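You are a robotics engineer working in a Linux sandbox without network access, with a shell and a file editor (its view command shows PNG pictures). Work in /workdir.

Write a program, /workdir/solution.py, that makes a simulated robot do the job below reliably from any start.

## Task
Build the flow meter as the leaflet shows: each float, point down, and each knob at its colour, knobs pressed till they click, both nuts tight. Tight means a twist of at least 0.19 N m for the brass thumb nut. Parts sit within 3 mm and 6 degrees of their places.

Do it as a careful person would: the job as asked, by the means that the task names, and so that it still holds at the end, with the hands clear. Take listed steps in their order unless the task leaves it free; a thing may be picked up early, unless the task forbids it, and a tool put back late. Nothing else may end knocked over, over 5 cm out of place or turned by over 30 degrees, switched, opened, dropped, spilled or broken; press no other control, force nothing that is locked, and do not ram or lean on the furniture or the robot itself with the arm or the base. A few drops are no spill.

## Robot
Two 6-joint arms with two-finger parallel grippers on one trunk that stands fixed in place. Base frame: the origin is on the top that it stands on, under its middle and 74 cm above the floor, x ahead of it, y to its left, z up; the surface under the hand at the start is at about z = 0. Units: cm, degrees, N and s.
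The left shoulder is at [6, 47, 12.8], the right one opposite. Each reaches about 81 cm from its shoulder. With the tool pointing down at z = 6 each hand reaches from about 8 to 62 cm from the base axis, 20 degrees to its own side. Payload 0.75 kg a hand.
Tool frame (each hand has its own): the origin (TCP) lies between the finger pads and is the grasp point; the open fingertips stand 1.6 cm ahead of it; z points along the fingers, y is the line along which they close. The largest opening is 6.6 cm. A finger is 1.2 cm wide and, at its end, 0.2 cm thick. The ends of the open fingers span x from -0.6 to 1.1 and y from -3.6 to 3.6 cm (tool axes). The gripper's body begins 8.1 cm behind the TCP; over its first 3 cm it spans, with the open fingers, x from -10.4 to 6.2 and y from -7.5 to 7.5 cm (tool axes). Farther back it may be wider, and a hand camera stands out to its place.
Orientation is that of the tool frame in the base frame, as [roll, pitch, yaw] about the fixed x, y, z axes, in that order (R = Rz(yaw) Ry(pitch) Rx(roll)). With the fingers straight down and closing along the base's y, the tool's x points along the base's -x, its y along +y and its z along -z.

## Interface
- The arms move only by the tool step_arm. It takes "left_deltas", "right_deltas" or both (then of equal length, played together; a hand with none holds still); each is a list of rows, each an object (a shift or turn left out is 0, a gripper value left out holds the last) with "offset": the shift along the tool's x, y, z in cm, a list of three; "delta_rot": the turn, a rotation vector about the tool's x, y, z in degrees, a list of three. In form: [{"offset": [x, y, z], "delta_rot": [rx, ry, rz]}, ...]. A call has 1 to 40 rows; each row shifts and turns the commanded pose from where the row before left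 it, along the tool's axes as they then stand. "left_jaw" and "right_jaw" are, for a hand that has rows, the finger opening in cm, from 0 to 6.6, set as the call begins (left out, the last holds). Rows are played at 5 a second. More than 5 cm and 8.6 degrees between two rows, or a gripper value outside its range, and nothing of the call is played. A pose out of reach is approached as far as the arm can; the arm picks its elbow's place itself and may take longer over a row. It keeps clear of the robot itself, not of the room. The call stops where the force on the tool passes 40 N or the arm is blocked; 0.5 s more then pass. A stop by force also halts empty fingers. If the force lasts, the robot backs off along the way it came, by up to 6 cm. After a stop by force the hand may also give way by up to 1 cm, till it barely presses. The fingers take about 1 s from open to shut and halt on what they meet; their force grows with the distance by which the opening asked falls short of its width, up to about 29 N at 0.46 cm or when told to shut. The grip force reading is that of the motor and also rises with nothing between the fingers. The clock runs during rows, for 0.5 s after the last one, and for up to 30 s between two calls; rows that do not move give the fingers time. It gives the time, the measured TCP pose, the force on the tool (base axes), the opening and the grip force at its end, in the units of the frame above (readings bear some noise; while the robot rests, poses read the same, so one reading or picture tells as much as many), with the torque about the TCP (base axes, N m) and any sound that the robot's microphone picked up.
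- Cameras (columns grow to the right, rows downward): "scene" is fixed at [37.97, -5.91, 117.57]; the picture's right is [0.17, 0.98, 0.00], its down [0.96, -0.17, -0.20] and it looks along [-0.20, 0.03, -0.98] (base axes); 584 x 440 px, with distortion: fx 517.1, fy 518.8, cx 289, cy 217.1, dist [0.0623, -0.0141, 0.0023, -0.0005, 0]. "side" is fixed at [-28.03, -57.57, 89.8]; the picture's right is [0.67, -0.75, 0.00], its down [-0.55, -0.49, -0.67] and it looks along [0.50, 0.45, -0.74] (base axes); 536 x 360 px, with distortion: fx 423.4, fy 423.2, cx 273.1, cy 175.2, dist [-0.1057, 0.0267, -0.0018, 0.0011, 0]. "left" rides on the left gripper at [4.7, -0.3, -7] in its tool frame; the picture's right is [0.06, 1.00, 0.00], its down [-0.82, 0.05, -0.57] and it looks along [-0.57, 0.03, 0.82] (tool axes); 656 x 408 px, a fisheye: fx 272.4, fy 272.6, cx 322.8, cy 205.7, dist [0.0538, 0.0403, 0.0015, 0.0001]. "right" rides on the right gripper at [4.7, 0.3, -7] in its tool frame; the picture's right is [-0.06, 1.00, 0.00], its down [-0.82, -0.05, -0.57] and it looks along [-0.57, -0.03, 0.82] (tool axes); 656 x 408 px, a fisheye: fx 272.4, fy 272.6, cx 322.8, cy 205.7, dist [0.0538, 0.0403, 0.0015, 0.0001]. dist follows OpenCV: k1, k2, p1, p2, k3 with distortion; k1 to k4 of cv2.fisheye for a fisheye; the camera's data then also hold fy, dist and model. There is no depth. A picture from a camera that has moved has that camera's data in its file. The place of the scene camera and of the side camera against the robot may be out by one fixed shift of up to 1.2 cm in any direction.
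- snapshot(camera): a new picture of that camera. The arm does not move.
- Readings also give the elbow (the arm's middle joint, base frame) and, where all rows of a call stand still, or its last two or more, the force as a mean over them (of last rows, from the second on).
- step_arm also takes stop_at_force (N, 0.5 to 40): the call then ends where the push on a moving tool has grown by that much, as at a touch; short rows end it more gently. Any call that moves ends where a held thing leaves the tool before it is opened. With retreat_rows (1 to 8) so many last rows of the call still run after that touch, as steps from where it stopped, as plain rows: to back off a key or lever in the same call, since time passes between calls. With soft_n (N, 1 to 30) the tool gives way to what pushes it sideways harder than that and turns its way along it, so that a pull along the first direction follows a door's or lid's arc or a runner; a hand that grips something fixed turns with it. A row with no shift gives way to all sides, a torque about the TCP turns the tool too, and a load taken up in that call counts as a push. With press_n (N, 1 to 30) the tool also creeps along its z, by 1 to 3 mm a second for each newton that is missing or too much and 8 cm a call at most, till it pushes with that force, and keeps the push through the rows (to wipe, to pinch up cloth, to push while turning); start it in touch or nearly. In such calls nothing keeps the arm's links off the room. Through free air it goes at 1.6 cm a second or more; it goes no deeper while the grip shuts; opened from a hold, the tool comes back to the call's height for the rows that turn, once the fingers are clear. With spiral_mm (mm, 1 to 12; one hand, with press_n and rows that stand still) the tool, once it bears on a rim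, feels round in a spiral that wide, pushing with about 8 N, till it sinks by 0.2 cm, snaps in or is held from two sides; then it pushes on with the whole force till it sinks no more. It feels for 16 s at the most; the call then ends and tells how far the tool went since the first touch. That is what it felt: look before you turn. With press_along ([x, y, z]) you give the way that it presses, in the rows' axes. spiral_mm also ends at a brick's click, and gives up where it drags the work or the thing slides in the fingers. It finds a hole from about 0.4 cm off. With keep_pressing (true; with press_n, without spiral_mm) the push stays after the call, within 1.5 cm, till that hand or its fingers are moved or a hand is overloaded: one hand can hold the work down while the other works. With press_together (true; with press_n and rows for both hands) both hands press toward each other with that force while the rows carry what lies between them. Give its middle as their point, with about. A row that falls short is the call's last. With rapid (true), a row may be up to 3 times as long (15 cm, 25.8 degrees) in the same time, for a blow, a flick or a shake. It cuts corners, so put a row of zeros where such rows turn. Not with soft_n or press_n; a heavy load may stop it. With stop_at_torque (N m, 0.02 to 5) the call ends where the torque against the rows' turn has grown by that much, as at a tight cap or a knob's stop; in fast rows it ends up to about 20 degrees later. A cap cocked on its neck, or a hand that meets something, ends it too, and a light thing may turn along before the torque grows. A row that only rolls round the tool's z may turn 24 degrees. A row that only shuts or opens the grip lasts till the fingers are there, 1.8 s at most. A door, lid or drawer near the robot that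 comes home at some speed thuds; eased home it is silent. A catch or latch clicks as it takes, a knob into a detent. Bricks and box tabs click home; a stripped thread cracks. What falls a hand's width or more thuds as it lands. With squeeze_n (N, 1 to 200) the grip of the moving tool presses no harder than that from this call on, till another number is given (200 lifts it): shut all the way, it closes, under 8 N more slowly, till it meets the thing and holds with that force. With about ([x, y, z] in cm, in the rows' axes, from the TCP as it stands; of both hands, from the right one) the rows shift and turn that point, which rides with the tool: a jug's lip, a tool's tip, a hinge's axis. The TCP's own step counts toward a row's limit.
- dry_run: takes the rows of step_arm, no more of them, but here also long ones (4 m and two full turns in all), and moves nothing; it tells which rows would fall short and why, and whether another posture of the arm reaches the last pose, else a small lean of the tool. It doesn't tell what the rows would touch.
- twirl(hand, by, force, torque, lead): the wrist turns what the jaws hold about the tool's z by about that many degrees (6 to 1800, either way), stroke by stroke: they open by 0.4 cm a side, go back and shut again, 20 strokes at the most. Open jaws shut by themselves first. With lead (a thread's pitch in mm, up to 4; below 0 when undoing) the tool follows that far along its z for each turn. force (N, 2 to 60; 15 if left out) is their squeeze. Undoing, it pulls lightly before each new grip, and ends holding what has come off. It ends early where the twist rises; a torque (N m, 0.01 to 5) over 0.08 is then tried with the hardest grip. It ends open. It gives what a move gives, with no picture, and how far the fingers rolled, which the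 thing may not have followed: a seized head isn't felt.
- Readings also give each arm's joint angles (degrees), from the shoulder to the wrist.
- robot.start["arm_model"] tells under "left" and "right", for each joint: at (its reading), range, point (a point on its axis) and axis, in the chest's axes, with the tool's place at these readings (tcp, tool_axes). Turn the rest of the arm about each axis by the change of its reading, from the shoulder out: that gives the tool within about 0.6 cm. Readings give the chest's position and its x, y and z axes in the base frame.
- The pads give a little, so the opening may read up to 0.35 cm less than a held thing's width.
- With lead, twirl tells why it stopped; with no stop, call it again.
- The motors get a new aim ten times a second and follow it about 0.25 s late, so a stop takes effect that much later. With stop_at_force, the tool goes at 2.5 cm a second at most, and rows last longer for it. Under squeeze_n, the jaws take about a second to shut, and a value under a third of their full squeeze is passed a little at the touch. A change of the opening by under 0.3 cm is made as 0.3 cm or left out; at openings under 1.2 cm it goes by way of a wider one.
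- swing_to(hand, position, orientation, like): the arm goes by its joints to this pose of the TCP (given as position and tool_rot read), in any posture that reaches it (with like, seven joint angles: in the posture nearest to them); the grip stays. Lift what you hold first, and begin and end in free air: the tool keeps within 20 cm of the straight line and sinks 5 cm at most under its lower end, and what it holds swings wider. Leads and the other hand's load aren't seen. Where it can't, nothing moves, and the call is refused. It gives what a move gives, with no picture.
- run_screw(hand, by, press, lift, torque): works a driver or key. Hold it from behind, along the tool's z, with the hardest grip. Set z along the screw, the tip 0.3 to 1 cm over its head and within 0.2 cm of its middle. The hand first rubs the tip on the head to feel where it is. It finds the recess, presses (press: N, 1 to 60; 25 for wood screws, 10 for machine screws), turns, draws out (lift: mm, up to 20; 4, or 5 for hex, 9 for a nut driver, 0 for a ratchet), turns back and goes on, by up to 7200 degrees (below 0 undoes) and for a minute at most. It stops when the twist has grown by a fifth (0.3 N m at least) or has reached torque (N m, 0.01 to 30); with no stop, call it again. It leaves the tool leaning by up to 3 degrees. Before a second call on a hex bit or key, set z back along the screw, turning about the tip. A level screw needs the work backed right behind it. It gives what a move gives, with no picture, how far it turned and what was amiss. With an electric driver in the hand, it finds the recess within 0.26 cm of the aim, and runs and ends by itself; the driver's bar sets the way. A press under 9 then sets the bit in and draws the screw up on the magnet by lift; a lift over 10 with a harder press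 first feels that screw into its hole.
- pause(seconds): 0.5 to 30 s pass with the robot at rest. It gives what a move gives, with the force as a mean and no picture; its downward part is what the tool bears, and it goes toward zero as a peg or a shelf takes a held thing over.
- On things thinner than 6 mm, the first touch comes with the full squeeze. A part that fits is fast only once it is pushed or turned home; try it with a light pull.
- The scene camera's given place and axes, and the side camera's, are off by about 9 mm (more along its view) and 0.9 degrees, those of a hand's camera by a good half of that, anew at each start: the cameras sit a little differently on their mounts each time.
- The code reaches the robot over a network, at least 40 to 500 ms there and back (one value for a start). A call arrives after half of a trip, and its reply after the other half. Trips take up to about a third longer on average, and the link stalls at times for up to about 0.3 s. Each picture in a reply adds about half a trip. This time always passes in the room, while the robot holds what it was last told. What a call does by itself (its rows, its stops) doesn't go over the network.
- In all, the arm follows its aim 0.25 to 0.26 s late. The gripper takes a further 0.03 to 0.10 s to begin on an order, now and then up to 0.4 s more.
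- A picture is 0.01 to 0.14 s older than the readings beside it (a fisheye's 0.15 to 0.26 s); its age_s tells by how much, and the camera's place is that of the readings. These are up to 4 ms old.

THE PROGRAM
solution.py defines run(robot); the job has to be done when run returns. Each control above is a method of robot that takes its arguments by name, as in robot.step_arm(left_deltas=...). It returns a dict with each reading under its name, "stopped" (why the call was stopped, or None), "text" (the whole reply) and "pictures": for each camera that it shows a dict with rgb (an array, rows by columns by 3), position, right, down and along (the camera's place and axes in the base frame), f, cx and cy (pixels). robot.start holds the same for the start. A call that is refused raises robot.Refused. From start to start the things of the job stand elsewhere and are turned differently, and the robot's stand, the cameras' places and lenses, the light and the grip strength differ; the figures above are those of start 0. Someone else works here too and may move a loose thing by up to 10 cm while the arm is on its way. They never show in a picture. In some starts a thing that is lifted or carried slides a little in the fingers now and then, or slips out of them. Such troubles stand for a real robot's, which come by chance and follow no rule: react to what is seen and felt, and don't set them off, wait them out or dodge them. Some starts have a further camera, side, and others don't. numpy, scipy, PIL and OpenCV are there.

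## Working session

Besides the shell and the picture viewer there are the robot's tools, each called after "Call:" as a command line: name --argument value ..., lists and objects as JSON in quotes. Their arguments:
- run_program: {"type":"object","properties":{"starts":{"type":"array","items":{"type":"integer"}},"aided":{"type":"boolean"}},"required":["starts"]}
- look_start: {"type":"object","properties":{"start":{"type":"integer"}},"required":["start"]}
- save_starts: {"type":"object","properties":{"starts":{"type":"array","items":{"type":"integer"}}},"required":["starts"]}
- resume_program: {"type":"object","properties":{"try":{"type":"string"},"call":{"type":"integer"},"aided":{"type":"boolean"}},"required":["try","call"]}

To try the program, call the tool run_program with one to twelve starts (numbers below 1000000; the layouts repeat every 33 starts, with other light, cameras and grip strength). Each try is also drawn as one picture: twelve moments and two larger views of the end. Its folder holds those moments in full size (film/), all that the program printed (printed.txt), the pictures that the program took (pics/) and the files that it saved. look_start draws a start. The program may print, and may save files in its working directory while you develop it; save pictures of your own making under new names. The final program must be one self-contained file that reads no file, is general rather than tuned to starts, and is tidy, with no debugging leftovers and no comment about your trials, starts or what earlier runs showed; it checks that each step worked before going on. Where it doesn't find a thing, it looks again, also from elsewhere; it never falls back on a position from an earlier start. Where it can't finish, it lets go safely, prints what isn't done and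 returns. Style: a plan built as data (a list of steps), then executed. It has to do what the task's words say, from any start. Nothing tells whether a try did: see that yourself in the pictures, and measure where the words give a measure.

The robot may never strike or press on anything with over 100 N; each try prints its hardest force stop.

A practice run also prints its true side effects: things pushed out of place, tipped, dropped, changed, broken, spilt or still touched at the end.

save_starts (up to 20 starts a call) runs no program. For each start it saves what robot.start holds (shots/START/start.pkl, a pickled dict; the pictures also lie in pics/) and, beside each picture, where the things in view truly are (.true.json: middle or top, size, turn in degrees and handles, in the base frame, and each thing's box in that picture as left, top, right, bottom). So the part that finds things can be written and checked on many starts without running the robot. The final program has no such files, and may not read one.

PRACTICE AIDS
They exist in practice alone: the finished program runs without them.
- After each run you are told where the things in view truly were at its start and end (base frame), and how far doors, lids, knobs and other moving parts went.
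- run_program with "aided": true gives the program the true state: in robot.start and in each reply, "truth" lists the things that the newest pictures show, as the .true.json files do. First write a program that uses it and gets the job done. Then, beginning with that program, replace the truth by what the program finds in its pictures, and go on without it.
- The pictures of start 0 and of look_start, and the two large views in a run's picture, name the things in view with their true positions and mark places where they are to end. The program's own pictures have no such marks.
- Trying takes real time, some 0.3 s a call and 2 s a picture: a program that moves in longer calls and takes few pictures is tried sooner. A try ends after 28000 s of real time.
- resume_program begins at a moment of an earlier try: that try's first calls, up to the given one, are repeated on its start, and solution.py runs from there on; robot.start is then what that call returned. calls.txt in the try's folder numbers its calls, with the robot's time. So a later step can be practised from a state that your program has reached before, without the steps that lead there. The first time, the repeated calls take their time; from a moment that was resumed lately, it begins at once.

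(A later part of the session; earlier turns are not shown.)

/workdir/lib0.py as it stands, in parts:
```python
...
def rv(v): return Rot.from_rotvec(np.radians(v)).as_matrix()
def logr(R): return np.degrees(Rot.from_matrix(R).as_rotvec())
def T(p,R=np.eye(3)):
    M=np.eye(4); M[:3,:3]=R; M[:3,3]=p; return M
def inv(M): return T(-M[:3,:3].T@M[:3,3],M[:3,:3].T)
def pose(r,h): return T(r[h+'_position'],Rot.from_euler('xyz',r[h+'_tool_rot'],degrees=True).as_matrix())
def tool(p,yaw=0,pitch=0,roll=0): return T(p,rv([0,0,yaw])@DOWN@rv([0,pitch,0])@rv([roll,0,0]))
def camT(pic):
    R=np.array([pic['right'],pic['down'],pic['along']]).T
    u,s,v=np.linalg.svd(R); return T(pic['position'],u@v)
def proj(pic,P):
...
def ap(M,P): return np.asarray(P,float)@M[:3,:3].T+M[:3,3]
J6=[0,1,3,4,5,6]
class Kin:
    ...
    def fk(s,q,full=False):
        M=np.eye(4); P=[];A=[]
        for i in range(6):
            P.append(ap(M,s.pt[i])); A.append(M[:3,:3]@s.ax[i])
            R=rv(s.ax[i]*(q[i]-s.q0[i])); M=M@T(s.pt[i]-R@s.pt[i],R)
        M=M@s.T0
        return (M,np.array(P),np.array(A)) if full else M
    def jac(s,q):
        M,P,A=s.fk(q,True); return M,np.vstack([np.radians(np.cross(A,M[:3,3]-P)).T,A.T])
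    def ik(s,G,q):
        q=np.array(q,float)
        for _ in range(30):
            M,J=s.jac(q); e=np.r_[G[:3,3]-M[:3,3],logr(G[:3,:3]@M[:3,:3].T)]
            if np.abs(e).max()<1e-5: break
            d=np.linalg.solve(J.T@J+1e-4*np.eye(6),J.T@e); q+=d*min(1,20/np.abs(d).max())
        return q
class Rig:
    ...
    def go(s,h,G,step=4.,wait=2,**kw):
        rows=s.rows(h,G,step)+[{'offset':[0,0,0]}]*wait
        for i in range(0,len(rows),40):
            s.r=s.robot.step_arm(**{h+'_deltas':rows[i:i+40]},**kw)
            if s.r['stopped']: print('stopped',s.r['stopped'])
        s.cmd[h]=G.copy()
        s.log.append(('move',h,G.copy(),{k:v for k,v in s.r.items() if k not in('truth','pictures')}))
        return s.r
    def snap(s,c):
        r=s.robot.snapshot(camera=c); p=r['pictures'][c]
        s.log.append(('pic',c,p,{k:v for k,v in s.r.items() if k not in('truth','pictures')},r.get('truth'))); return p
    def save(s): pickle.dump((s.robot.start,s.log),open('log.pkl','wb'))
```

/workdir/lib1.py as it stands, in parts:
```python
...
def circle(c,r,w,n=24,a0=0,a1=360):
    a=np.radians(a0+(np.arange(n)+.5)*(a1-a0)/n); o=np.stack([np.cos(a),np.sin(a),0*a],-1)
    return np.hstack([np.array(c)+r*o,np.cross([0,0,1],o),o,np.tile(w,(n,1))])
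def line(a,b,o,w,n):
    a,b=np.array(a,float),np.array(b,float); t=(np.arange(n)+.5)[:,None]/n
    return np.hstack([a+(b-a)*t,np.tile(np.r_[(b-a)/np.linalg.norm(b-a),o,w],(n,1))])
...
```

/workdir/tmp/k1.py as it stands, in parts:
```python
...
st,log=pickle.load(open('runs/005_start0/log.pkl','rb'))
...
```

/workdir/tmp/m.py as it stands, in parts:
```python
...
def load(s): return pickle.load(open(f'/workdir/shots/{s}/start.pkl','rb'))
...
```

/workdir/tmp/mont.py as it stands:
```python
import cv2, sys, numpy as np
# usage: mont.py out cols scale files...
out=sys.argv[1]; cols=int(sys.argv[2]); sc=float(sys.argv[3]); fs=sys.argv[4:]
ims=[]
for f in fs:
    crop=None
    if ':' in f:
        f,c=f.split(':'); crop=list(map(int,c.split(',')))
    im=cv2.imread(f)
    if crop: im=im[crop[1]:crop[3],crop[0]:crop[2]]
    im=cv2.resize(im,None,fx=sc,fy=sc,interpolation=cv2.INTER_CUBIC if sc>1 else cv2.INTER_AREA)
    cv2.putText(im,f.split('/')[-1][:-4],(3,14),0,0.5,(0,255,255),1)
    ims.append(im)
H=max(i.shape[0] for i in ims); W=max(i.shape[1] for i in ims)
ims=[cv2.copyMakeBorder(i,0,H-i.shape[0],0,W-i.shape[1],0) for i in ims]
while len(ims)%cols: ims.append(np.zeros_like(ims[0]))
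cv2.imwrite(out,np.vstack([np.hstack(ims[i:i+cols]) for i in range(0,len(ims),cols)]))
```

```bash
cd /workdir; df -h . | tail -1
cat > tmp/f1.py <<'E'
import sys,time; sys.path.insert(0,'/workdir')
from lib1 import *
hue={'red':(0.9,-0.12),'yellow':(0.18,-1.05),'blue':(-0.47,0.51)}
def logc(rgb):
    l=np.log(rgb.astype(np.float32)+4); return np.stack([l[...,0]-l[...,1],l[...,2]-l[...,1],l[...,1]],-1)
def ortho(p,C,img,z,xs,ys):
    P=np.stack(np.meshgrid(xs,ys,[z],indexing='ij'),-1)[:,:,0]; Pc=ap(inv(C),P); uv=proj(p,Pc).astype(np.float32)
    uv[Pc[...,2]/np.linalg.norm(Pc,axis=-1)<(0.2 if p['model']=='fisheye' else 0.7)]=-10
    return cv2.remap(img,uv[...,0],uv[...,1],cv2.INTER_LINEAR)
def mat(p,C):
    S=ortho(p,C,logc(cv2.GaussianBlur(p['rgb'],(0,0),1.)),0,np.arange(0,48.),np.arange(-55,55.)).reshape(-1,3); S=S[S[:,2]>np.log(45)]
    g=-S[:,0]-S[:,1]; return np.median(S[g>np.percentile(g,50)],0)
def find(p):
    C=camT(p); L=logc(cv2.GaussianBlur(p['rgb'],(0,0),0.6)); m=mat(p,C); a=L[...,0]-m[0]-.17; b=L[...,1]-m[1]-.12
    S=[]
    for h in hue.values():
        n=np.hypot(*h); S.append(np.clip((a*h[0]+b*h[1]-1.0*np.abs(a*h[1]-b*h[0]))/n**2,0,.35)*(L[...,2]>m[2]-1.2))
    S=np.stack(S,-1).astype(np.float32); xs=np.arange(0,55,.25); ys=np.arange(-40,40,.25)
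    r=np.hypot(*np.meshgrid(*[np.arange(-9,10)*.25]*2)); k=np.exp(-((r-1.3)/.25)**2); k/=k.sum(); k2=1.*(r>1.9)*(r<2.3); k-=k2/k2.sum()
    R=[np.sqrt(np.clip(cv2.filter2D(ortho(p,C,S,z,xs,ys),-1,k),0,.2)) for z in(3.6,2.6)]
    best=(0,)
    for yaw in range(-180,180,3):
        tot=0
        for row,x in enumerate((0,-4.2)):
            for c,y in enumerate((4.6,0,-4.6)):
                d=rv([0,0,yaw])@[x,y,0]*4; tot=tot+np.roll(R[row][...,c],(-round(d[0]),-round(d[1])),(0,1))
        i,j=np.unravel_index(tot.argmax(),tot.shape)
        if tot[i,j]>best[0]: best=(round(float(tot[i,j]),2),float(xs[i]),float(ys[j]),yaw)
    return best
if __name__=='__main__':
  B={}
  for s in range(33):
    d=pickle.load(open(f'shots/{s}/start.pkl','rb'))
    r=[find(p) for p in d['pictures'].values()]; print(s,*r); 
    g=[x for x in r if x[0]>0.8*max(r)[0]]; B[s]=np.mean(g,0)[1:]
  pickle.dump(B,open('tmp/bases.pkl','wb'))
E
time python3 tmp/f1.py
```

```text
/dev/vda        252G  1.7G   80G   2% /
0 (1.96, 33.5, 1.0, 0) (2.52, 31.25, -1.0, -3) (2.56, 31.25, 1.25, -3) (1.77, 34.25, 1.25, 0)
1 (2.3, 32.75, 9.75, 0) (2.44, 32.0, 8.75, 3) (2.53, 33.5, 11.25, -3) (1.71, 32.5, 8.5, -3)
2 (2.21, 31.25, 10.0, 0) (2.59, 31.25, 9.25, 3) (2.43, 33.0, 11.0, 0) (1.82, 32.75, 9.5, 0)
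3 (1.85, 33.0, -1.5, 0) (2.1, 29.75, 2.0, 0) (2.41, 31.5, -0.5, 0) (2.19, 32.0, -1.75, 0)
4 (0.85, 29.75, 9.75, 162) (2.47, 32.0, 1.5, -3) (1.01, 31.0, 14.0, 153) (1.89, 32.75, -2.5, 0)
5 (2.35, 29.25, 2.0, 0) (2.57, 34.0, 3.25, 0) (2.55, 31.0, 2.5, 0) (1.53, 32.25, 2.5, 3)
6 (2.16, 33.75, -4.5, 0) (2.52, 33.0, -6.5, 0) (0.66, 0.5, -11.5, 81) (1.04, 12.0, 12.0, -117)
7 (2.44, 32.0, 9.5, 0) (2.54, 31.75, 11.5, 3) (2.52, 32.25, 11.5, 0) (0.91, 32.0, 7.75, 6)
8 (1.84, 22.5, 2.5, 0) (0.72, 43.0, -11.5, 27) (0.47, 54.75, -10.0, 6) (1.9, 23.0, 0.5, 0)
9 (2.35, 29.75, 11.5, 0) (2.42, 33.5, 8.5, 0) (2.48, 33.0, 10.0, 0) (1.82, 32.0, 8.0, 0)
10 (2.44, 28.25, 14.75, 0) (2.47, 28.25, 14.0, 3) (2.38, 28.75, 14.25, 3) (2.11, 28.0, 14.0, 0)
11 (2.28, 31.5, 8.0, 0) (2.57, 29.25, 8.0, 6) (2.5, 31.75, 9.75, 0) (1.0, 32.5, 11.75, -3)
12 (2.28, 32.5, 9.75, 0) (1.83, 32.25, 13.5, -3) (2.54, 31.0, 8.5, -3) (1.75, 30.5, 10.5, 0)
13 (2.12, 27.5, 5.0, 0) (2.6, 29.0, 3.75, -3) (2.29, 28.5, 5.5, 0) (1.56, 27.5, 5.5, 0)
14 (2.24, 32.25, 2.75, 0) (2.55, 31.75, 0.5, 0) (2.39, 34.0, -1.25, 3) (1.96, 31.0, -0.75, 0)
15 (2.09, 33.5, 9.0, 0) (2.64, 33.25, 10.5, -3) (2.29, 29.5, 9.25, -3) (0.87, 25.0, 30.25, -75)
16 (2.26, 27.75, 8.5, 0) (0.96, 33.25, 15.0, -6) (2.55, 26.25, 10.5, -3) (1.64, 26.75, 9.0, 0)
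17 (2.15, 32.25, -1.5, 0) (2.43, 32.25, 2.25, -3) (2.56, 33.0, -1.75, 0) (1.18, 33.75, 0.75, 0)
18 (2.22, 30.0, 9.25, 0) (2.43, 32.25, 10.75, 3) (2.49, 32.0, 7.0, 0) (1.25, 32.25, 9.5, -3)
19 (2.12, 30.75, 10.75, 0) (1.81, 30.0, 13.25, 0) (2.62, 32.25, 9.0, 0) (1.86, 30.25, 9.75, 0)
20 (2.12, 21.75, 4.25, 0) (1.18, 26.25, 6.75, 0) (0.69, 26.75, 5.25, 0) (1.63, 21.75, 6.0, 0)
21 (2.22, 32.25, 11.5, 0) (2.49, 31.25, 8.25, 3) (2.27, 29.5, 8.0, 3) (1.77, 32.5, 11.5, 0)
22 (2.29, 32.0, 2.25, 0) (1.68, 28.75, 3.5, 0) (0.65, 35.0, 12.75, -48) (1.58, 31.0, 0.25, 0)
23 (2.1, 32.0, -10.25, 0) (2.11, 30.0, -6.75, 3) (0.53, 34.75, 25.75, -69) (1.5, 32.0, -8.25, 0)
24 (2.12, 32.0, 9.25, 0) (0.74, 50.75, 12.75, -33) (2.55, 31.25, 8.25, 0) (1.75, 32.75, 10.5, 0)
25 (1.64, 31.25, 10.0, 0) (2.2, 33.5, 7.0, 3) (2.59, 32.75, 9.5, -3) (1.7, 32.0, 9.0, 0)
26 (1.37, 33.5, 6.5, 0) (2.41, 30.75, 6.25, 3) (2.52, 32.5, 6.25, 0) (1.23, 31.0, 2.25, -3)
27 (2.42, 26.75, -0.25, 0) (2.46, 29.0, -1.5, -3) (2.56, 26.0, -1.25, 3) (1.71, 29.0, -1.75, 0)
28 (1.97, 32.5, -0.75, 0) (2.5, 34.0, -2.25, 0) (2.55, 31.0, 1.0, -3) (2.0, 32.25, 1.75, 0)
29 (2.35, 31.0, 13.25, 0) (2.0, 34.75, 10.75, 0) (2.5, 29.5, 14.5, -3) (1.76, 32.25, 16.0, 0)
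30 (2.13, 33.25, -2.5, 0) (2.46, 33.25, -2.75, -3) (1.11, 34.0, -11.0, 3) (1.83, 33.75, -0.25, 0)
31 (2.48, 32.25, 11.5, 0) (2.1, 28.75, 12.5, 6) (2.57, 33.25, 10.0, 3) (0.77, 27.0, 19.5, -6)
32 (1.96, 31.5, 11.0, 0) (2.58, 33.0, 9.75, 0) (2.24, 29.25, 11.25, 0) (2.11, 33.0, 9.75, 0)
real	0m27.449s
user	0m20.124s
sys	0m1.300s
```

```bash
cd /workdir
cat > solution.py <<'E'
import sys; sys.path.insert(0,'/workdir')
from lib0 import *
def run(robot):
    g=Rig(robot); rng=np.random.default_rng(1)
    g.go('right',tool([25,-40,24]))
    g.go('left',tool([22,28,24]))
    for h,sg in (('left',1),('right',-1)):
        K=Kin(robot.start,h)
        for base in (tool([22,4*sg,18.5]),tool([20,24*sg,16],-30*sg)):
            g.go(h,base); q=K.ik(base,K.q0)
            for i in range(22):
                q=q+rng.normal(size=6)*[.5,.5,.8,1,1,1]
                g.go(h,K.fk(q),step=0.4,wait=3)
        g.go(h,tool([30,42*sg,20],0,25))
        for j in (6.6,5,3.5,2,1,0,6.6):
            g.go(h,g.cmd[h],wait=6,**{h+'_jaw':j}); g.snap(h)
    for p,yaw,pit in (([40,26,17],0,10),([36,26,16],0,0),([42,20,16],-60,0),([42,30,16],60,0),([33,26,17],0,-10)):
        g.go('left',tool(p,yaw,pit)); g.snap('left')
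    for p,yaw,pit in (([20,31,17],0,0),([19,31.7,6],0,0),([17,31.7,4],0,-35),([25,37,6],0,0),([25.5,37,4],0,-35),([22,35,20],0,0)):
        g.go('left',tool(p,yaw,pit)); g.snap('left')
    for p,yaw,pit in (([40,-28,17],0,10),([34,-28,17],0,0),([40,-22,17],60,0),([40,-34,17],-60,0),([31,-28,17],0,-10),([38,-30,17],110,0),([22,-20,20],0,0),([14,-18,12],40,0),([16,-15,10],0,0),([20,-10,18],0,0),([20,-2.4,8],0,-10),([19,-2.4,6],0,-35),([22,-20,20],0,0),([26,-47,20],0,0),([24,-47,7],0,0),([30,-47,4],0,-35),([25,-40,22],0,0)):
        g.go('right',tool(p,yaw,pit)); g.snap('right')
    g.save()
E
```

```text
(no output)
```

Call:
run_program --starts '[0]'

```text
start 0: the program ran to its end; ended at 274 s after 180 calls; force stops 0; side effects: none; picture: runs/006_start0/film.png
truly, at the start (base frame, cm): flow tube middle [42.6, 31.1, 5.1], turned -87.0 degrees; red float middle [37.0, 25.4, 2.6], turned -87.0 degrees; outlet stopper middle [44.4, -9.7, 2.3], turned -124.0 degrees; flow tube middle [42.8, 25.6, 5.1], turned -87.0 degrees; yellow float middle [29.6, 16.3, 1.1], turned 28.0 degrees; outlet stopper middle [38.6, 0.1, 2.3], turned 101.0 degrees; flow tube middle [43.1, 20.1, 5.1], turned -87.0 degrees; blue float middle [28.8, 37.0, 1.1], turned -122.0 degrees; outlet stopper middle [23.2, -2.4, 2.3], turned 104.0 degrees; spacer sleeve middle [41.0, -19.9, 4.9], turned -109.0 degrees; spacer sleeve middle [35.4, -36.6, 4.9], turned -109.0 degrees; backing plate middle [41.8, -29.5, 5.3], turned -109.0 degrees; head bar middle [9.6, -15.2, 0.8], turned 134.0 degrees; red valve knob middle [10.0, 13.8, 0.9], turned 45.0 degrees; yellow valve knob middle [37.6, 42.5, 0.9], turned -62.0 degrees; blue valve knob middle [20.6, 31.7, 0.9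], turned 165.0 degrees
truly, at the end (base frame, cm): flow tube middle [42.6, 31.1, 5.1], turned -87.0 degrees; red float middle [37.0, 25.4, 2.6], turned -87.0 degrees; outlet stopper middle [44.4, -9.7, 2.3], turned -124.0 degrees; flow tube middle [42.8, 25.6, 5.1], turned -87.0 degrees; yellow float middle [29.6, 16.3, 1.1], turned 28.0 degrees; outlet stopper middle [38.6, 0.1, 2.3], turned 101.0 degrees; flow tube middle [43.1, 20.1, 5.1], turned -87.0 degrees; blue float middle [28.8, 37.0, 1.1], turned -122.0 degrees; outlet stopper middle [23.2, -2.4, 2.3], turned 104.0 degrees; spacer sleeve middle [41.0, -19.9, 4.9], turned -109.0 degrees; spacer sleeve middle [35.4, -36.6, 4.9], turned -109.0 degrees; backing plate middle [41.8, -29.5, 5.3], turned -109.0 degrees; head bar middle [9.6, -15.2, 0.8], turned 134.0 degrees; red valve knob middle [10.0, 13.8, 0.9], turned 45.0 degrees; yellow valve knob middle [37.6, 42.5, 0.9], turned -62.0 degrees; blue valve knob middle [20.6, 31.7, 0.9], turned 165.0 degrees
```

```bash
cd /workdir; cat runs/006_start0/printed.txt; cat > tmp/d1.py <<'E'
import sys; sys.path.insert(0,'/workdir')
from lib1 import *
np.set_printoptions(precision=2,suppress=True,linewidth=200)
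st,log=pickle.load(open('runs/006_start0/log.pkl','rb'))
im=np.full((900,1800,3),255,np.uint8)
for hi,h in enumerate(('left','right')):
    K=Kin(st,h); L=[l for l in log if l[0]=='move' and l[1]==h][1:47]
    for b in range(2):
        E=[];Tq=[];DQ=[];qp=None
        for l in L[b*23:b*23+23]:
            r=l[3]; qm=np.array(r[h+'_joint angles'])[J6]; M=pose(r,h); qc=K.ik(l[2],qm); qi=K.ik(M,qm); _,J=K.jac(qi)
            F=np.r_[r[h+'_mean force'],r[h+'_wrist_torque']]; tq=np.degrees(J[:3].T@F[:3])/100+J[3:].T@F[3:]
            if qp is not None: E.append(qc-qi);Tq.append(tq);DQ.append(qi-qp)
            qp=qi
        E,Tq,DQ=map(np.array,(E,Tq,DQ))
        print(h,b,'e range',E.min(0),E.max(0),'half',(E.max(0)-E.min(0))/2,'tq',Tq.min(0),Tq.max(0))
        for j in range(6):
            x0=j*300+150;y0=(hi*2+b)*225+112
            cv2.line(im,(x0-140,y0),(x0+140,y0),(200,200,200));cv2.line(im,(x0,y0-100),(x0,y0+100),(200,200,200))
            c=(E[:,j].max()+E[:,j].min())/2
            for e,t,d in zip(E[:,j],Tq[:,j],DQ[:,j]):
                cv2.circle(im,(int(x0+d*80),int(y0-(e-c)*180)),3,(255,0,0),-1)
                cv2.circle(im,(int(x0+d*80),int(y0+t/np.abs(Tq[:,j]).max()*60)),2,(0,0,255),-1)
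cv2.imwrite('tmp/a.png',im)
E
python3 tmp/d1.py; F=($(ls runs/006_start0/pics/*.png | grep -v 000_)); python3 tmp/mont.py tmp/b.png 5 0.58 ${F[@]:14:28} ${F[0]} ${F[7]}
```

```text
left 0 e range [-0.49 -0.9  -1.13 -0.08 -0.55 -0.64] [0.33 0.87 0.32 0.58 0.55 0.47] half [0.41 0.88 0.72 0.33 0.55 0.56] tq [-0.28 -0.92 -2.05 -0.17 -1.42 -0.1 ] [0.25 1.38 2.39 0.12 1.51 0.11]
left 1 e range [-0.37 -0.16 -1.28 -0.3  -0.04 -0.56] [0.48 0.74 0.22 0.27 0.73 0.66] half [0.42 0.45 0.75 0.28 0.39 0.61] tq [-0.18 -0.23 -1.67 -0.16 -0.91 -0.08] [0.22 0.88 1.88 0.19 0.99 0.1 ]
right 0 e range [-0.44 -0.62 -0.83  0.14 -0.62 -0.67] [0.27 0.41 0.59 0.7  0.31 0.56] half [0.36 0.51 0.71 0.28 0.47 0.62] tq [-0.22 -0.67 -1.33 -0.17 -0.86 -0.1 ] [0.39 1.1  2.43 0.15 1.6  0.11]
right 1 e range [-0.51 -0.34 -0.97 -0.05 -0.29 -0.71] [0.31 0.7  0.3  0.54 0.41 0.51] half [0.41 0.52 0.64 0.29 0.35 0.61] tq [-0.21 -0.62 -1.03 -0.2  -0.39 -0.1 ] [0.17 0.88 1.75 0.18 0.8  0.11]
```

View /workdir/tmp/a.png

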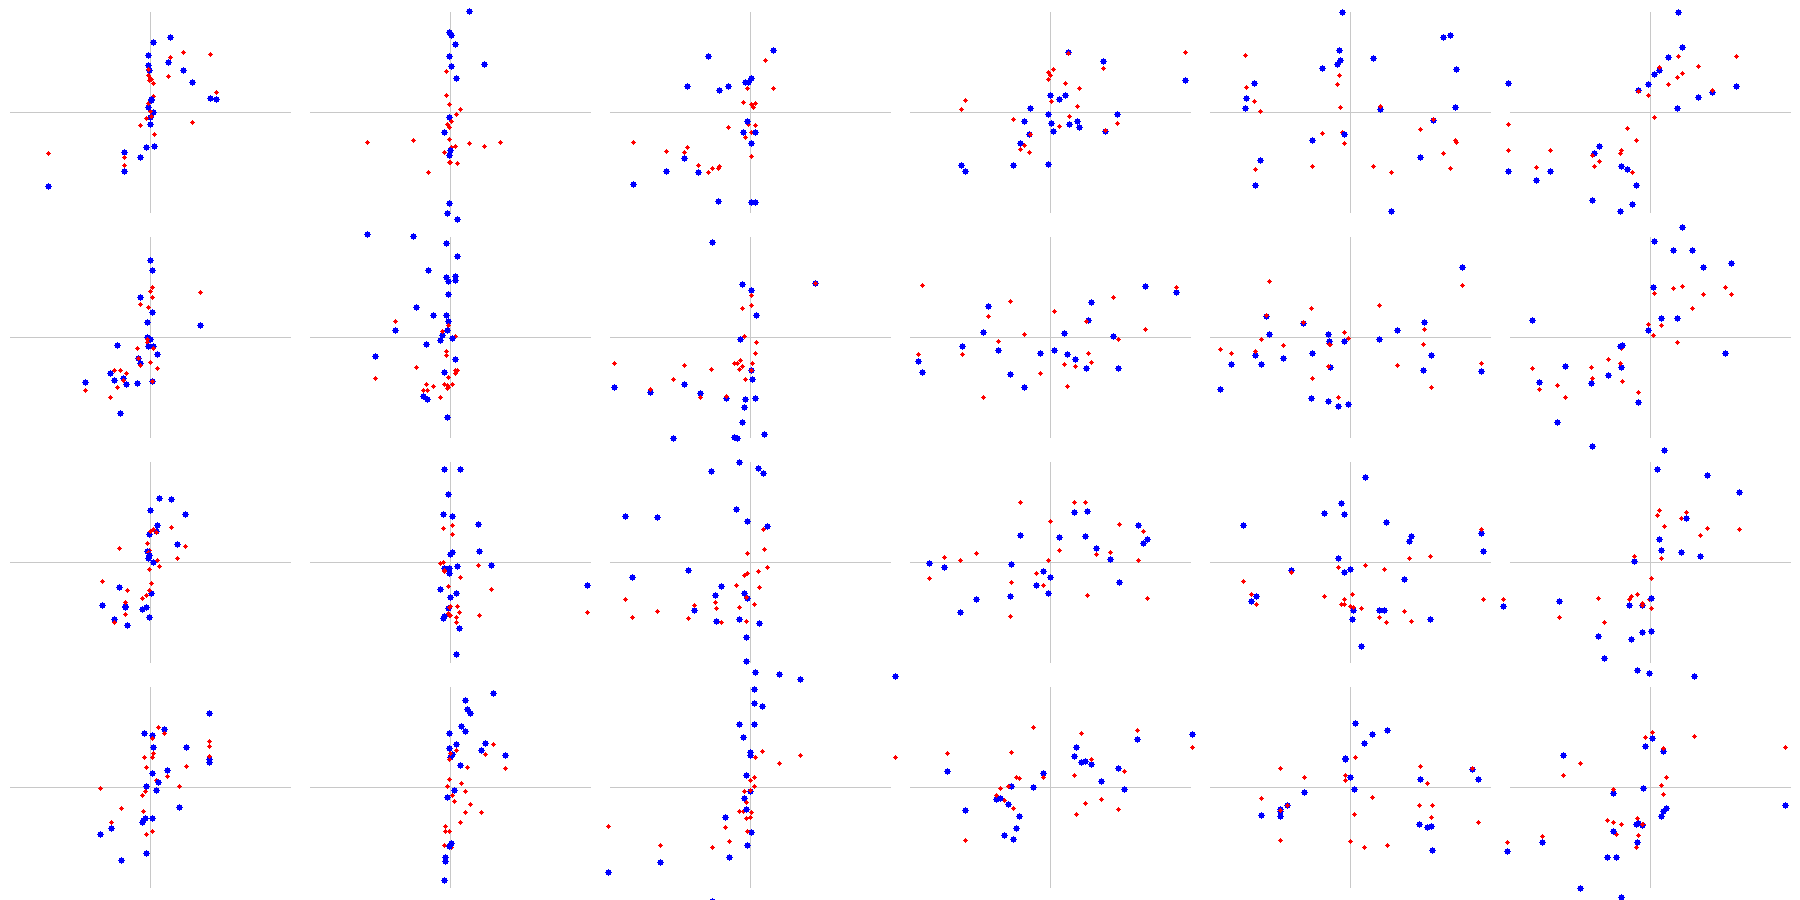

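View /workdir/tmp/b.png

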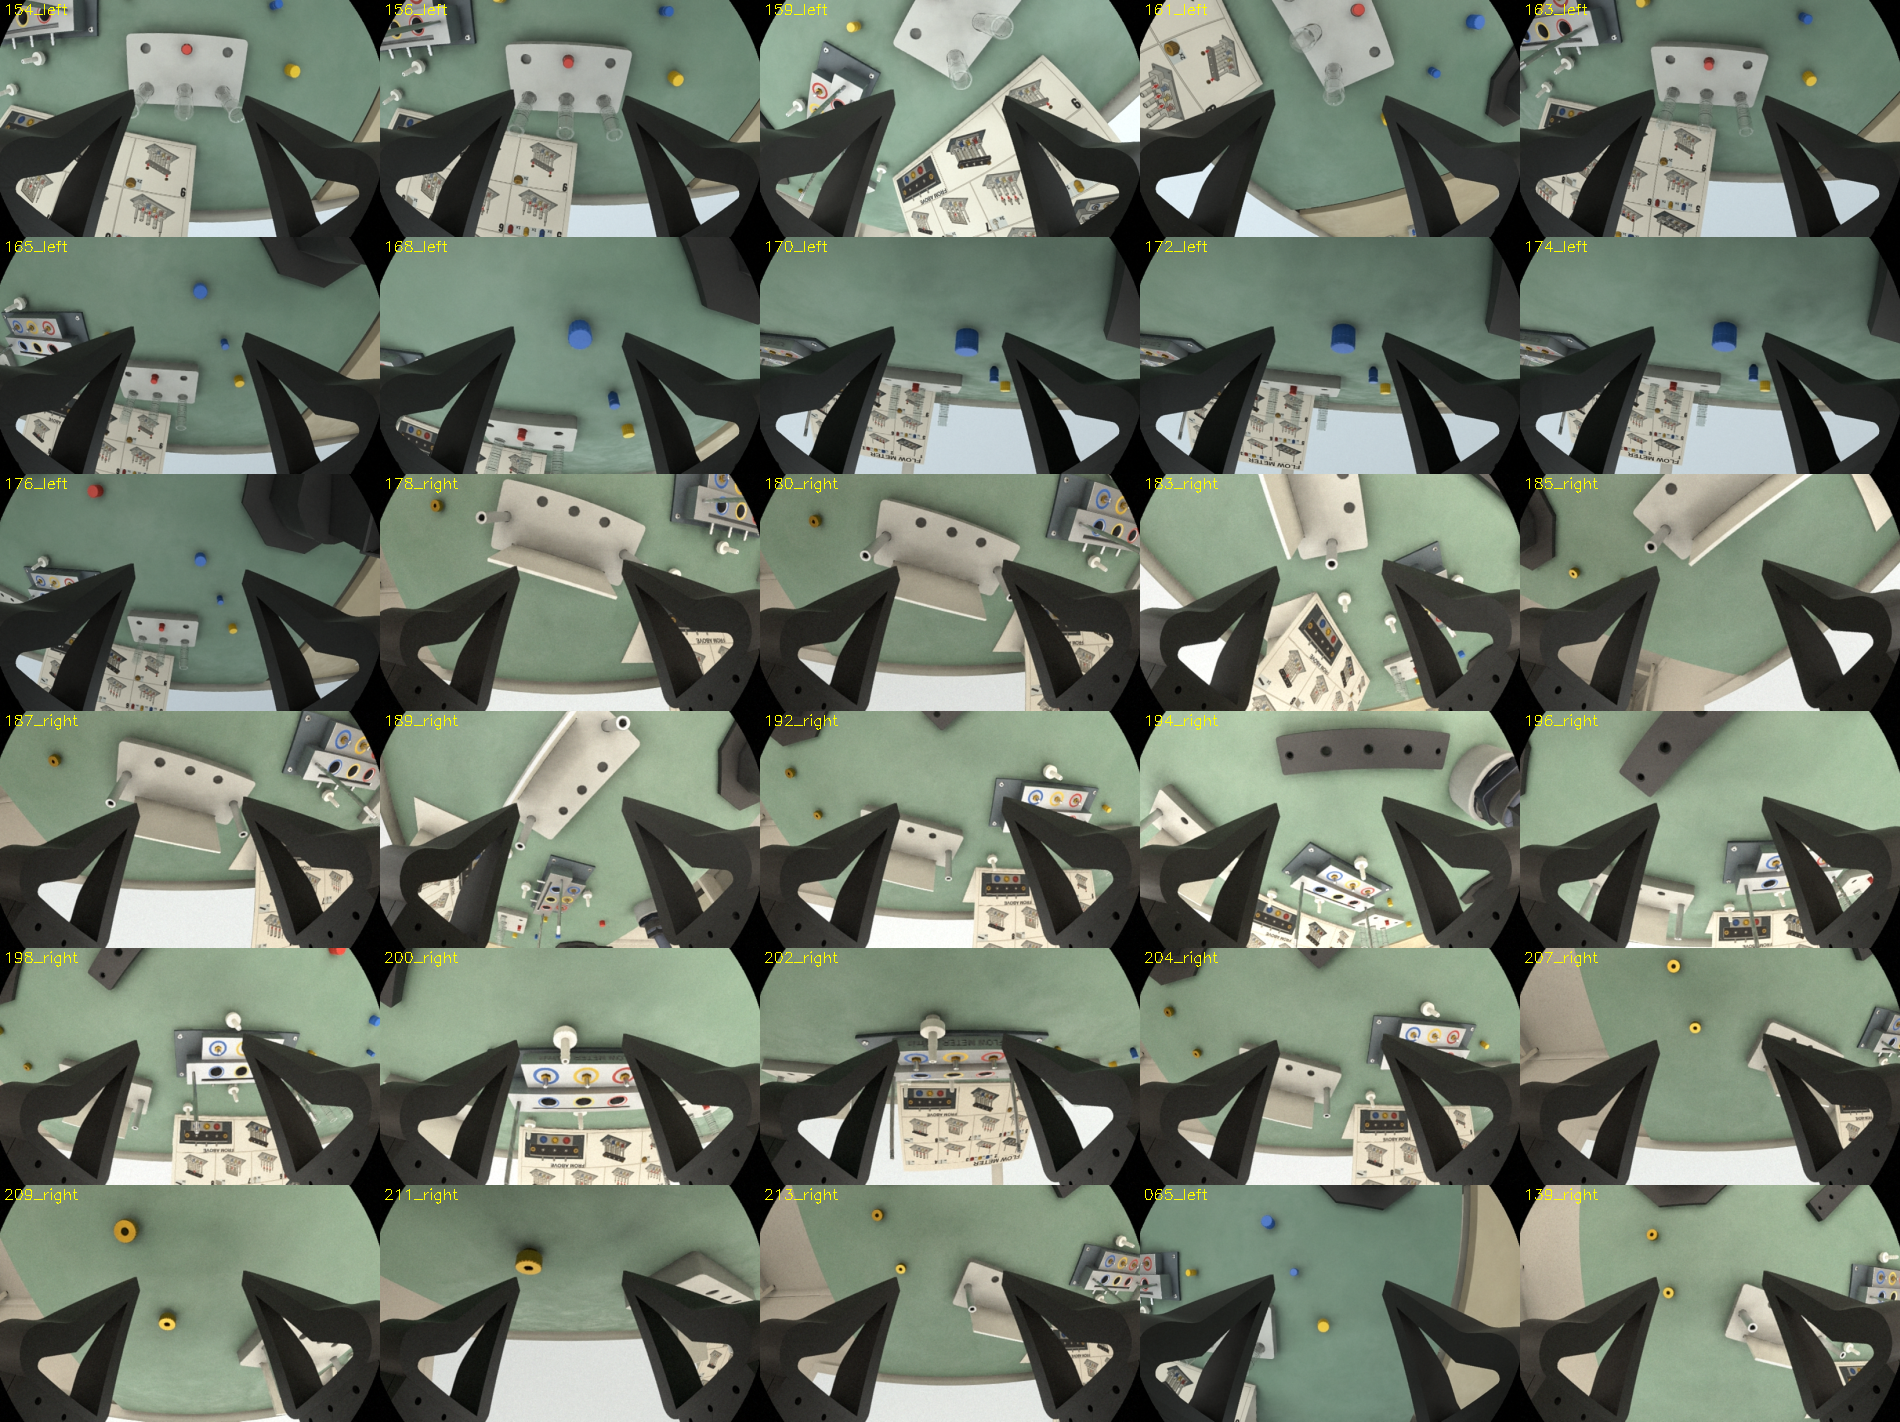

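```bash
cd /workdir; cat > tmp/d2.py <<'E'
import sys; sys.path.insert(0,'/workdir')
from lib1 import *
np.set_printoptions(precision=2,suppress=True,linewidth=200,floatmode='fixed',sign=' ')
st,log=pickle.load(open('runs/006_start0/log.pkl','rb'))
h='left'
K=Kin(st,h); L=[l for l in log if l[0]=='move' and l[1]==h]
qp=qcp=None
for l in L[1:24]:
    r=l[3]; qm=np.array(r[h+'_joint angles'])[J6]; M=pose(r,h); qc=K.ik(l[2],qm); qi=K.ik(M,qm)
    if qp is not None: print(qc-qcp,qi-qp,qc-qi,M[:3,3]-l[2][:3,3])
    qp=qi;qcp=qc
for l in L[-8:]: print(l[2][:3,3],l[3]['left_position'],l[3]['left_joint angles'],[x for x in l[3]['text'].split('\n') if 'short' in x or 'would' in x or 'could' in x or 'note' in x])
print(L[-4][3]['text'][-500:])
E
python3 tmp/d2.py
```

```text
[ 0.17  0.41  0.26 -1.30  0.91  0.45] [-0.02  0.63 -0.46 -1.06  1.25  0.41] [ 0.23  0.71 -1.13 -0.08  0.43  0.27] [ 0.03  0.36 -0.02]
[-0.27  0.29  0.29  0.29  0.03  0.55] [ 0.05  0.13  0.07 -0.02 -0.10  0.35] [-0.08  0.87 -0.90  0.24  0.55  0.47] [-0.06  0.21  0.22]
[-0.37 -0.08 -0.39  0.60  0.04 -0.29] [-0.12  0.24 -0.39  0.69  0.29  0.05] [-0.34  0.54 -0.90  0.14  0.30  0.12] [-0.30  0.18 -0.03]
[-0.39 -0.13  0.01 -0.28  1.29  1.01] [-0.32 -0.01  0.01 -0.26  1.17  1.08] [-0.41  0.43 -0.91  0.12  0.42  0.05] [-0.34  0.11 -0.13]
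[-1.36 -0.94 -0.14 -0.42  0.21  0.22] [-1.27  0.10 -0.79 -0.37  0.88  0.12] [-0.49 -0.61 -0.26  0.07 -0.25  0.14] [-0.38 -0.03 -0.61]
[ 1.06 -0.56 -0.30  2.04  0.65  0.66] [ 0.42 -0.27  0.01  1.69  0.38  0.79] [ 0.15 -0.90 -0.58  0.43  0.02  0.02] [ 0.21  0.19 -1.00]
[-0.26 -0.82  0.13  0.11 -1.23 -0.68] [ 0.00 -1.03  0.07  0.19 -1.29 -0.16] [-0.11 -0.69 -0.52  0.34  0.08 -0.50] [ 0.00  0.07 -0.82]
[-0.04 -0.47 -0.08  0.10  0.04 -0.51] [ 0.00 -0.46 -0.08  0.12 -0.15 -0.69] [-0.15 -0.71 -0.52  0.32  0.26 -0.32] [-0.01 -0.01 -0.83]
[ 0.30  0.45  0.26 -0.82  0.73 -0.50] [-0.01 -0.01 -0.02 -0.45  1.04 -0.21] [ 0.15 -0.26 -0.24 -0.05 -0.04 -0.60] [ 0.07  0.10 -0.32]
[ 0.44 -0.54  0.73 -0.02 -1.25 -0.31] [ 0.26 -0.05  0.19 -0.02 -1.31 -0.64] [ 0.33 -0.75  0.30 -0.04  0.02 -0.28] [ 0.30 -0.10 -0.43]
[ 0.03  0.14 -0.79 -1.11  0.20 -0.47] [ 0.05 -0.03 -0.03 -1.10 -0.13 -0.35] [ 0.31 -0.58 -0.46 -0.05  0.34 -0.39] [ 0.22  0.05 -0.70]
[ 0.12  0.38 -1.32  0.25  1.22 -0.30] [ 0.23 -0.07 -1.04  0.02  1.33 -0.28] [ 0.19 -0.13 -0.74  0.18  0.24 -0.41] [ 0.15  0.21 -0.49]
[-0.41  0.38  0.20  0.90 -0.35 -1.48] [ 0.06  0.08 -0.27  0.85 -0.35 -1.42] [-0.27  0.17 -0.26  0.23  0.24 -0.47] [-0.13 -0.02 -0.00]
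[-0.06 -0.22  0.62  0.19 -1.63 -1.20] [-0.05 -0.00  0.04  0.25 -1.12 -1.25] [-0.28 -0.05  0.32  0.18 -0.27 -0.42] [-0.14 -0.08  0.13]
[ 0.44  0.34 -0.51 -0.00  0.45  0.47] [-0.02 -0.00  0.02  0.04 -0.11 -0.02] [ 0.18  0.29 -0.22  0.14  0.29  0.07] [ 0.17  0.08  0.12]
[ 0.44  0.13 -0.08 -0.26  1.06 -2.25] [ 0.53  0.01 -0.05 -0.32  1.32 -1.77] [ 0.08  0.41 -0.24  0.20  0.03 -0.42] [ 0.08  0.16  0.20]
[-0.07  0.02 -1.14  0.33 -0.65  0.86] [ 0.02  0.06 -0.64  0.36 -0.47  0.23] [-0.01  0.36 -0.74  0.17 -0.16  0.21] [-0.08  0.34 -0.11]
[-0.06  0.33  0.98  0.38 -0.88 -1.51] [-0.02 -0.04  0.30  0.35 -1.20 -0.72] [-0.06  0.74 -0.06  0.20  0.16 -0.58] [ 0.00  0.06  0.56]
[ 0.88 -0.06 -0.55  0.14 -0.19  0.85] [ 0.83  0.44 -0.51  0.00  0.52  0.34] [-0.01  0.25 -0.10  0.34 -0.55 -0.07] [ 0.02  0.28  0.14]
[ 0.02  0.01 -0.57  0.47 -1.03  0.67] [ 0.02  0.02 -0.38  0.23 -1.18  0.61] [-0.01  0.23 -0.28  0.58 -0.41 -0.01] [ 0.09  0.31  0.02]
[ 0.76 -0.76 -1.97  0.62  2.55 -1.00] [ 0.75 -0.01 -1.45  0.67  1.98 -0.36] [-0.00 -0.52 -0.80  0.53  0.16 -0.64] [ 0.14  0.16 -0.86]
[-0.63  0.29 -0.67 -0.51 -0.35  0.53] [-0.32  0.00 -0.82 -0.25 -0.07 -0.14] [-0.31 -0.23 -0.66  0.27 -0.12  0.03] [-0.22  0.14 -0.55]
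[ 42.00  30.00  16.00] [42.06, 29.74, 15.62] [25.2, 9.2, 0.0, 92.1, 0.9, 79.1, 84.4] []
[ 33.00  26.00  17.00] [33.05, 26.03, 16.91] [41.2, -6.8, 0.0, 109.7, -6.3, 69.9, 43.8] []
[ 20.00  31.00  17.00] [20.15, 31.11, 16.99] [48.0, -27.4, 0.0, 127.4, 0.3, 79.3, 48.0] []
[ 19.00  31.70   6.00] [19.03, 31.56, 6.28] [49.5, -20.8, 0.0, 144.6, 0.4, 55.1, 49.3] []
[ 17.00  31.70   4.00] [17.08, 31.34, 4.22] [91.9, -19.4, 0.0, 158.2, -47.0, 52.4, 125.8] []
[ 25.00  37.00   6.00] [17.63, 31.75, 4.35] [87.0, -21.9, 0.0, 158.4, -44.7, 50.3, 118.4] ["left hand out of reach, approached as far as the arm can: row 1 (row 1: the arm would meet the robot's body; short by 1.3 cm and 4.0 degrees)"]
[ 25.50  37.00   4.00] [17.74, 31.68, 4.38] [88.8, -21.1, 0.0, 158.8, -47.3, 51.1, 123.1] ["left hand out of reach, approached as far as the arm can: row 1 (row 1: the arm would meet the robot's body; short by 0.3 cm and 5.0 degrees)"]
[ 22.00  35.00  20.00] [14.29, 30.39, 19.77] [63.2, -33.4, 0.0, 126.1, 0.3, 86.9, 63.3] []

right_position: [29.86, -42.03, 20.14]
right_tool_rot: [179.1, -25.0, -179.7]
right_contact_force: [1.0, 0.9, 0.6]
right_mean force: [0.08, 0.32, -0.05]
right_wrist_torque: [-0.03, 0.04, -0.06]
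right_grip_width: 6.56
right_gripper_force: 0.0
right_joint angles: [8.3, -5.5, 0.0, 105.0, 4.4, 105.1, 8.3]
right_elbow: [9.02, -46.61, 43.19]
left joints allow a turn about the tool's z of: [110.0, 0.0]
chest position: [-0.0, -0.01, 12.81]
chest axes: [[1.0, 0.0, 0.0], [0.0, 1.0, 0.0], [0.0, 0.0, 1.0]]
```

```bash
cd /workdir
cat > solution.py <<'E'
import sys; sys.path.insert(0,'/workdir')
from lib0 import *
H=('left','right')
def run(robot):
    g=Rig(robot); rng=np.random.default_rng(1)
    g.go('right',tool([25,-40,24]))
    g.go('left',tool([26,5,19.5])); g.go('right',tool([30,-25,17],0,-20))
    K={h:Kin(robot.start,h) for h in H}; q0={h:K[h].ik(g.cmd[h],K[h].q0) for h in H}
    B={h:g.cmd[h].copy() for h in H}; out={}
    def play(tag,paths):
        kw={}
        for h in H:
            rows=[]
            for G in paths[h]:
                D=inv(g.cmd[h])@G; rows.append({'offset':D[:3,3].tolist(),'delta_rot':logr(D[:3,:3]).tolist()}); g.cmd[h]=G
            kw[h+'_deltas']=rows
        r=robot.step_arm(**kw)
        for h in H: out.setdefault((tag,h),[]).append((g.cmd[h],{k:v for k,v in r.items() if k.startswith(h)}))
    sh=lambda h,d:T(d)@B[h]
    def back(h):
        q=q0[h]; s=np.sign(K[h].ik(sh(h,[0,0,-1]),q)-q); s[[0,3,5]]=1; return -s*[1.5,2.5,2.5,1.5,1.5,2]
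    for i in range(5): 
        d=rng.normal(size=3)*.15; play('up2_n2',{h:[sh(h,d+[0,0,z]) for z in(1,2,2,1,0,0,0)] for h in H})
    for tag,prof in (('j_n2',[.5,1,1,.5,0,0,0]),('j_n8',[.5,1]+list(np.linspace(1,0,9))+[0,0]),('j_ease',[.5,1,1,.7,.45,.27,.14,.06,.02,0,0,0])):
        for i in range(6):
            d=rng.normal(size=3)*.15
            play(tag,{h:[K[h].fk(K[h].ik(sh(h,d),q0[h])+a*back(h)) for a in prof] for h in H})
    for tag,amp in (('dith',[1,-.85,.72,-.6,.5,-.42,.35,-.28,.22,-.16,.1,-.05,0,0]),('dith2',[1,1,-.75,-.75,.55,.55,-.4,-.4,.3,.3,-.2,-.2,.1,.1,0,0])):
        for i in range(6):
            d=rng.normal(size=3)*.15
            play(tag,{h:[K[h].fk(K[h].ik(sh(h,d),q0[h])+0.7*a*back(h)) for a in amp] for h in H})
    play('pre',{h:[K[h].fk(K[h].ik(sh(h,[0,0,2]),q0[h])+a*back(h)) for a in [.5,1]+list(np.linspace(1,0,9))+[0,0]] for h in H})
    for i in range(14): play('desc',{h:[sh(h,[0,0,2-.15*(i+1)])] for h in H})
    pickle.dump((robot.start['arm_model'],robot.start['chest position'],out),open('log.pkl','wb'))
E
```

```text
(no output)
```

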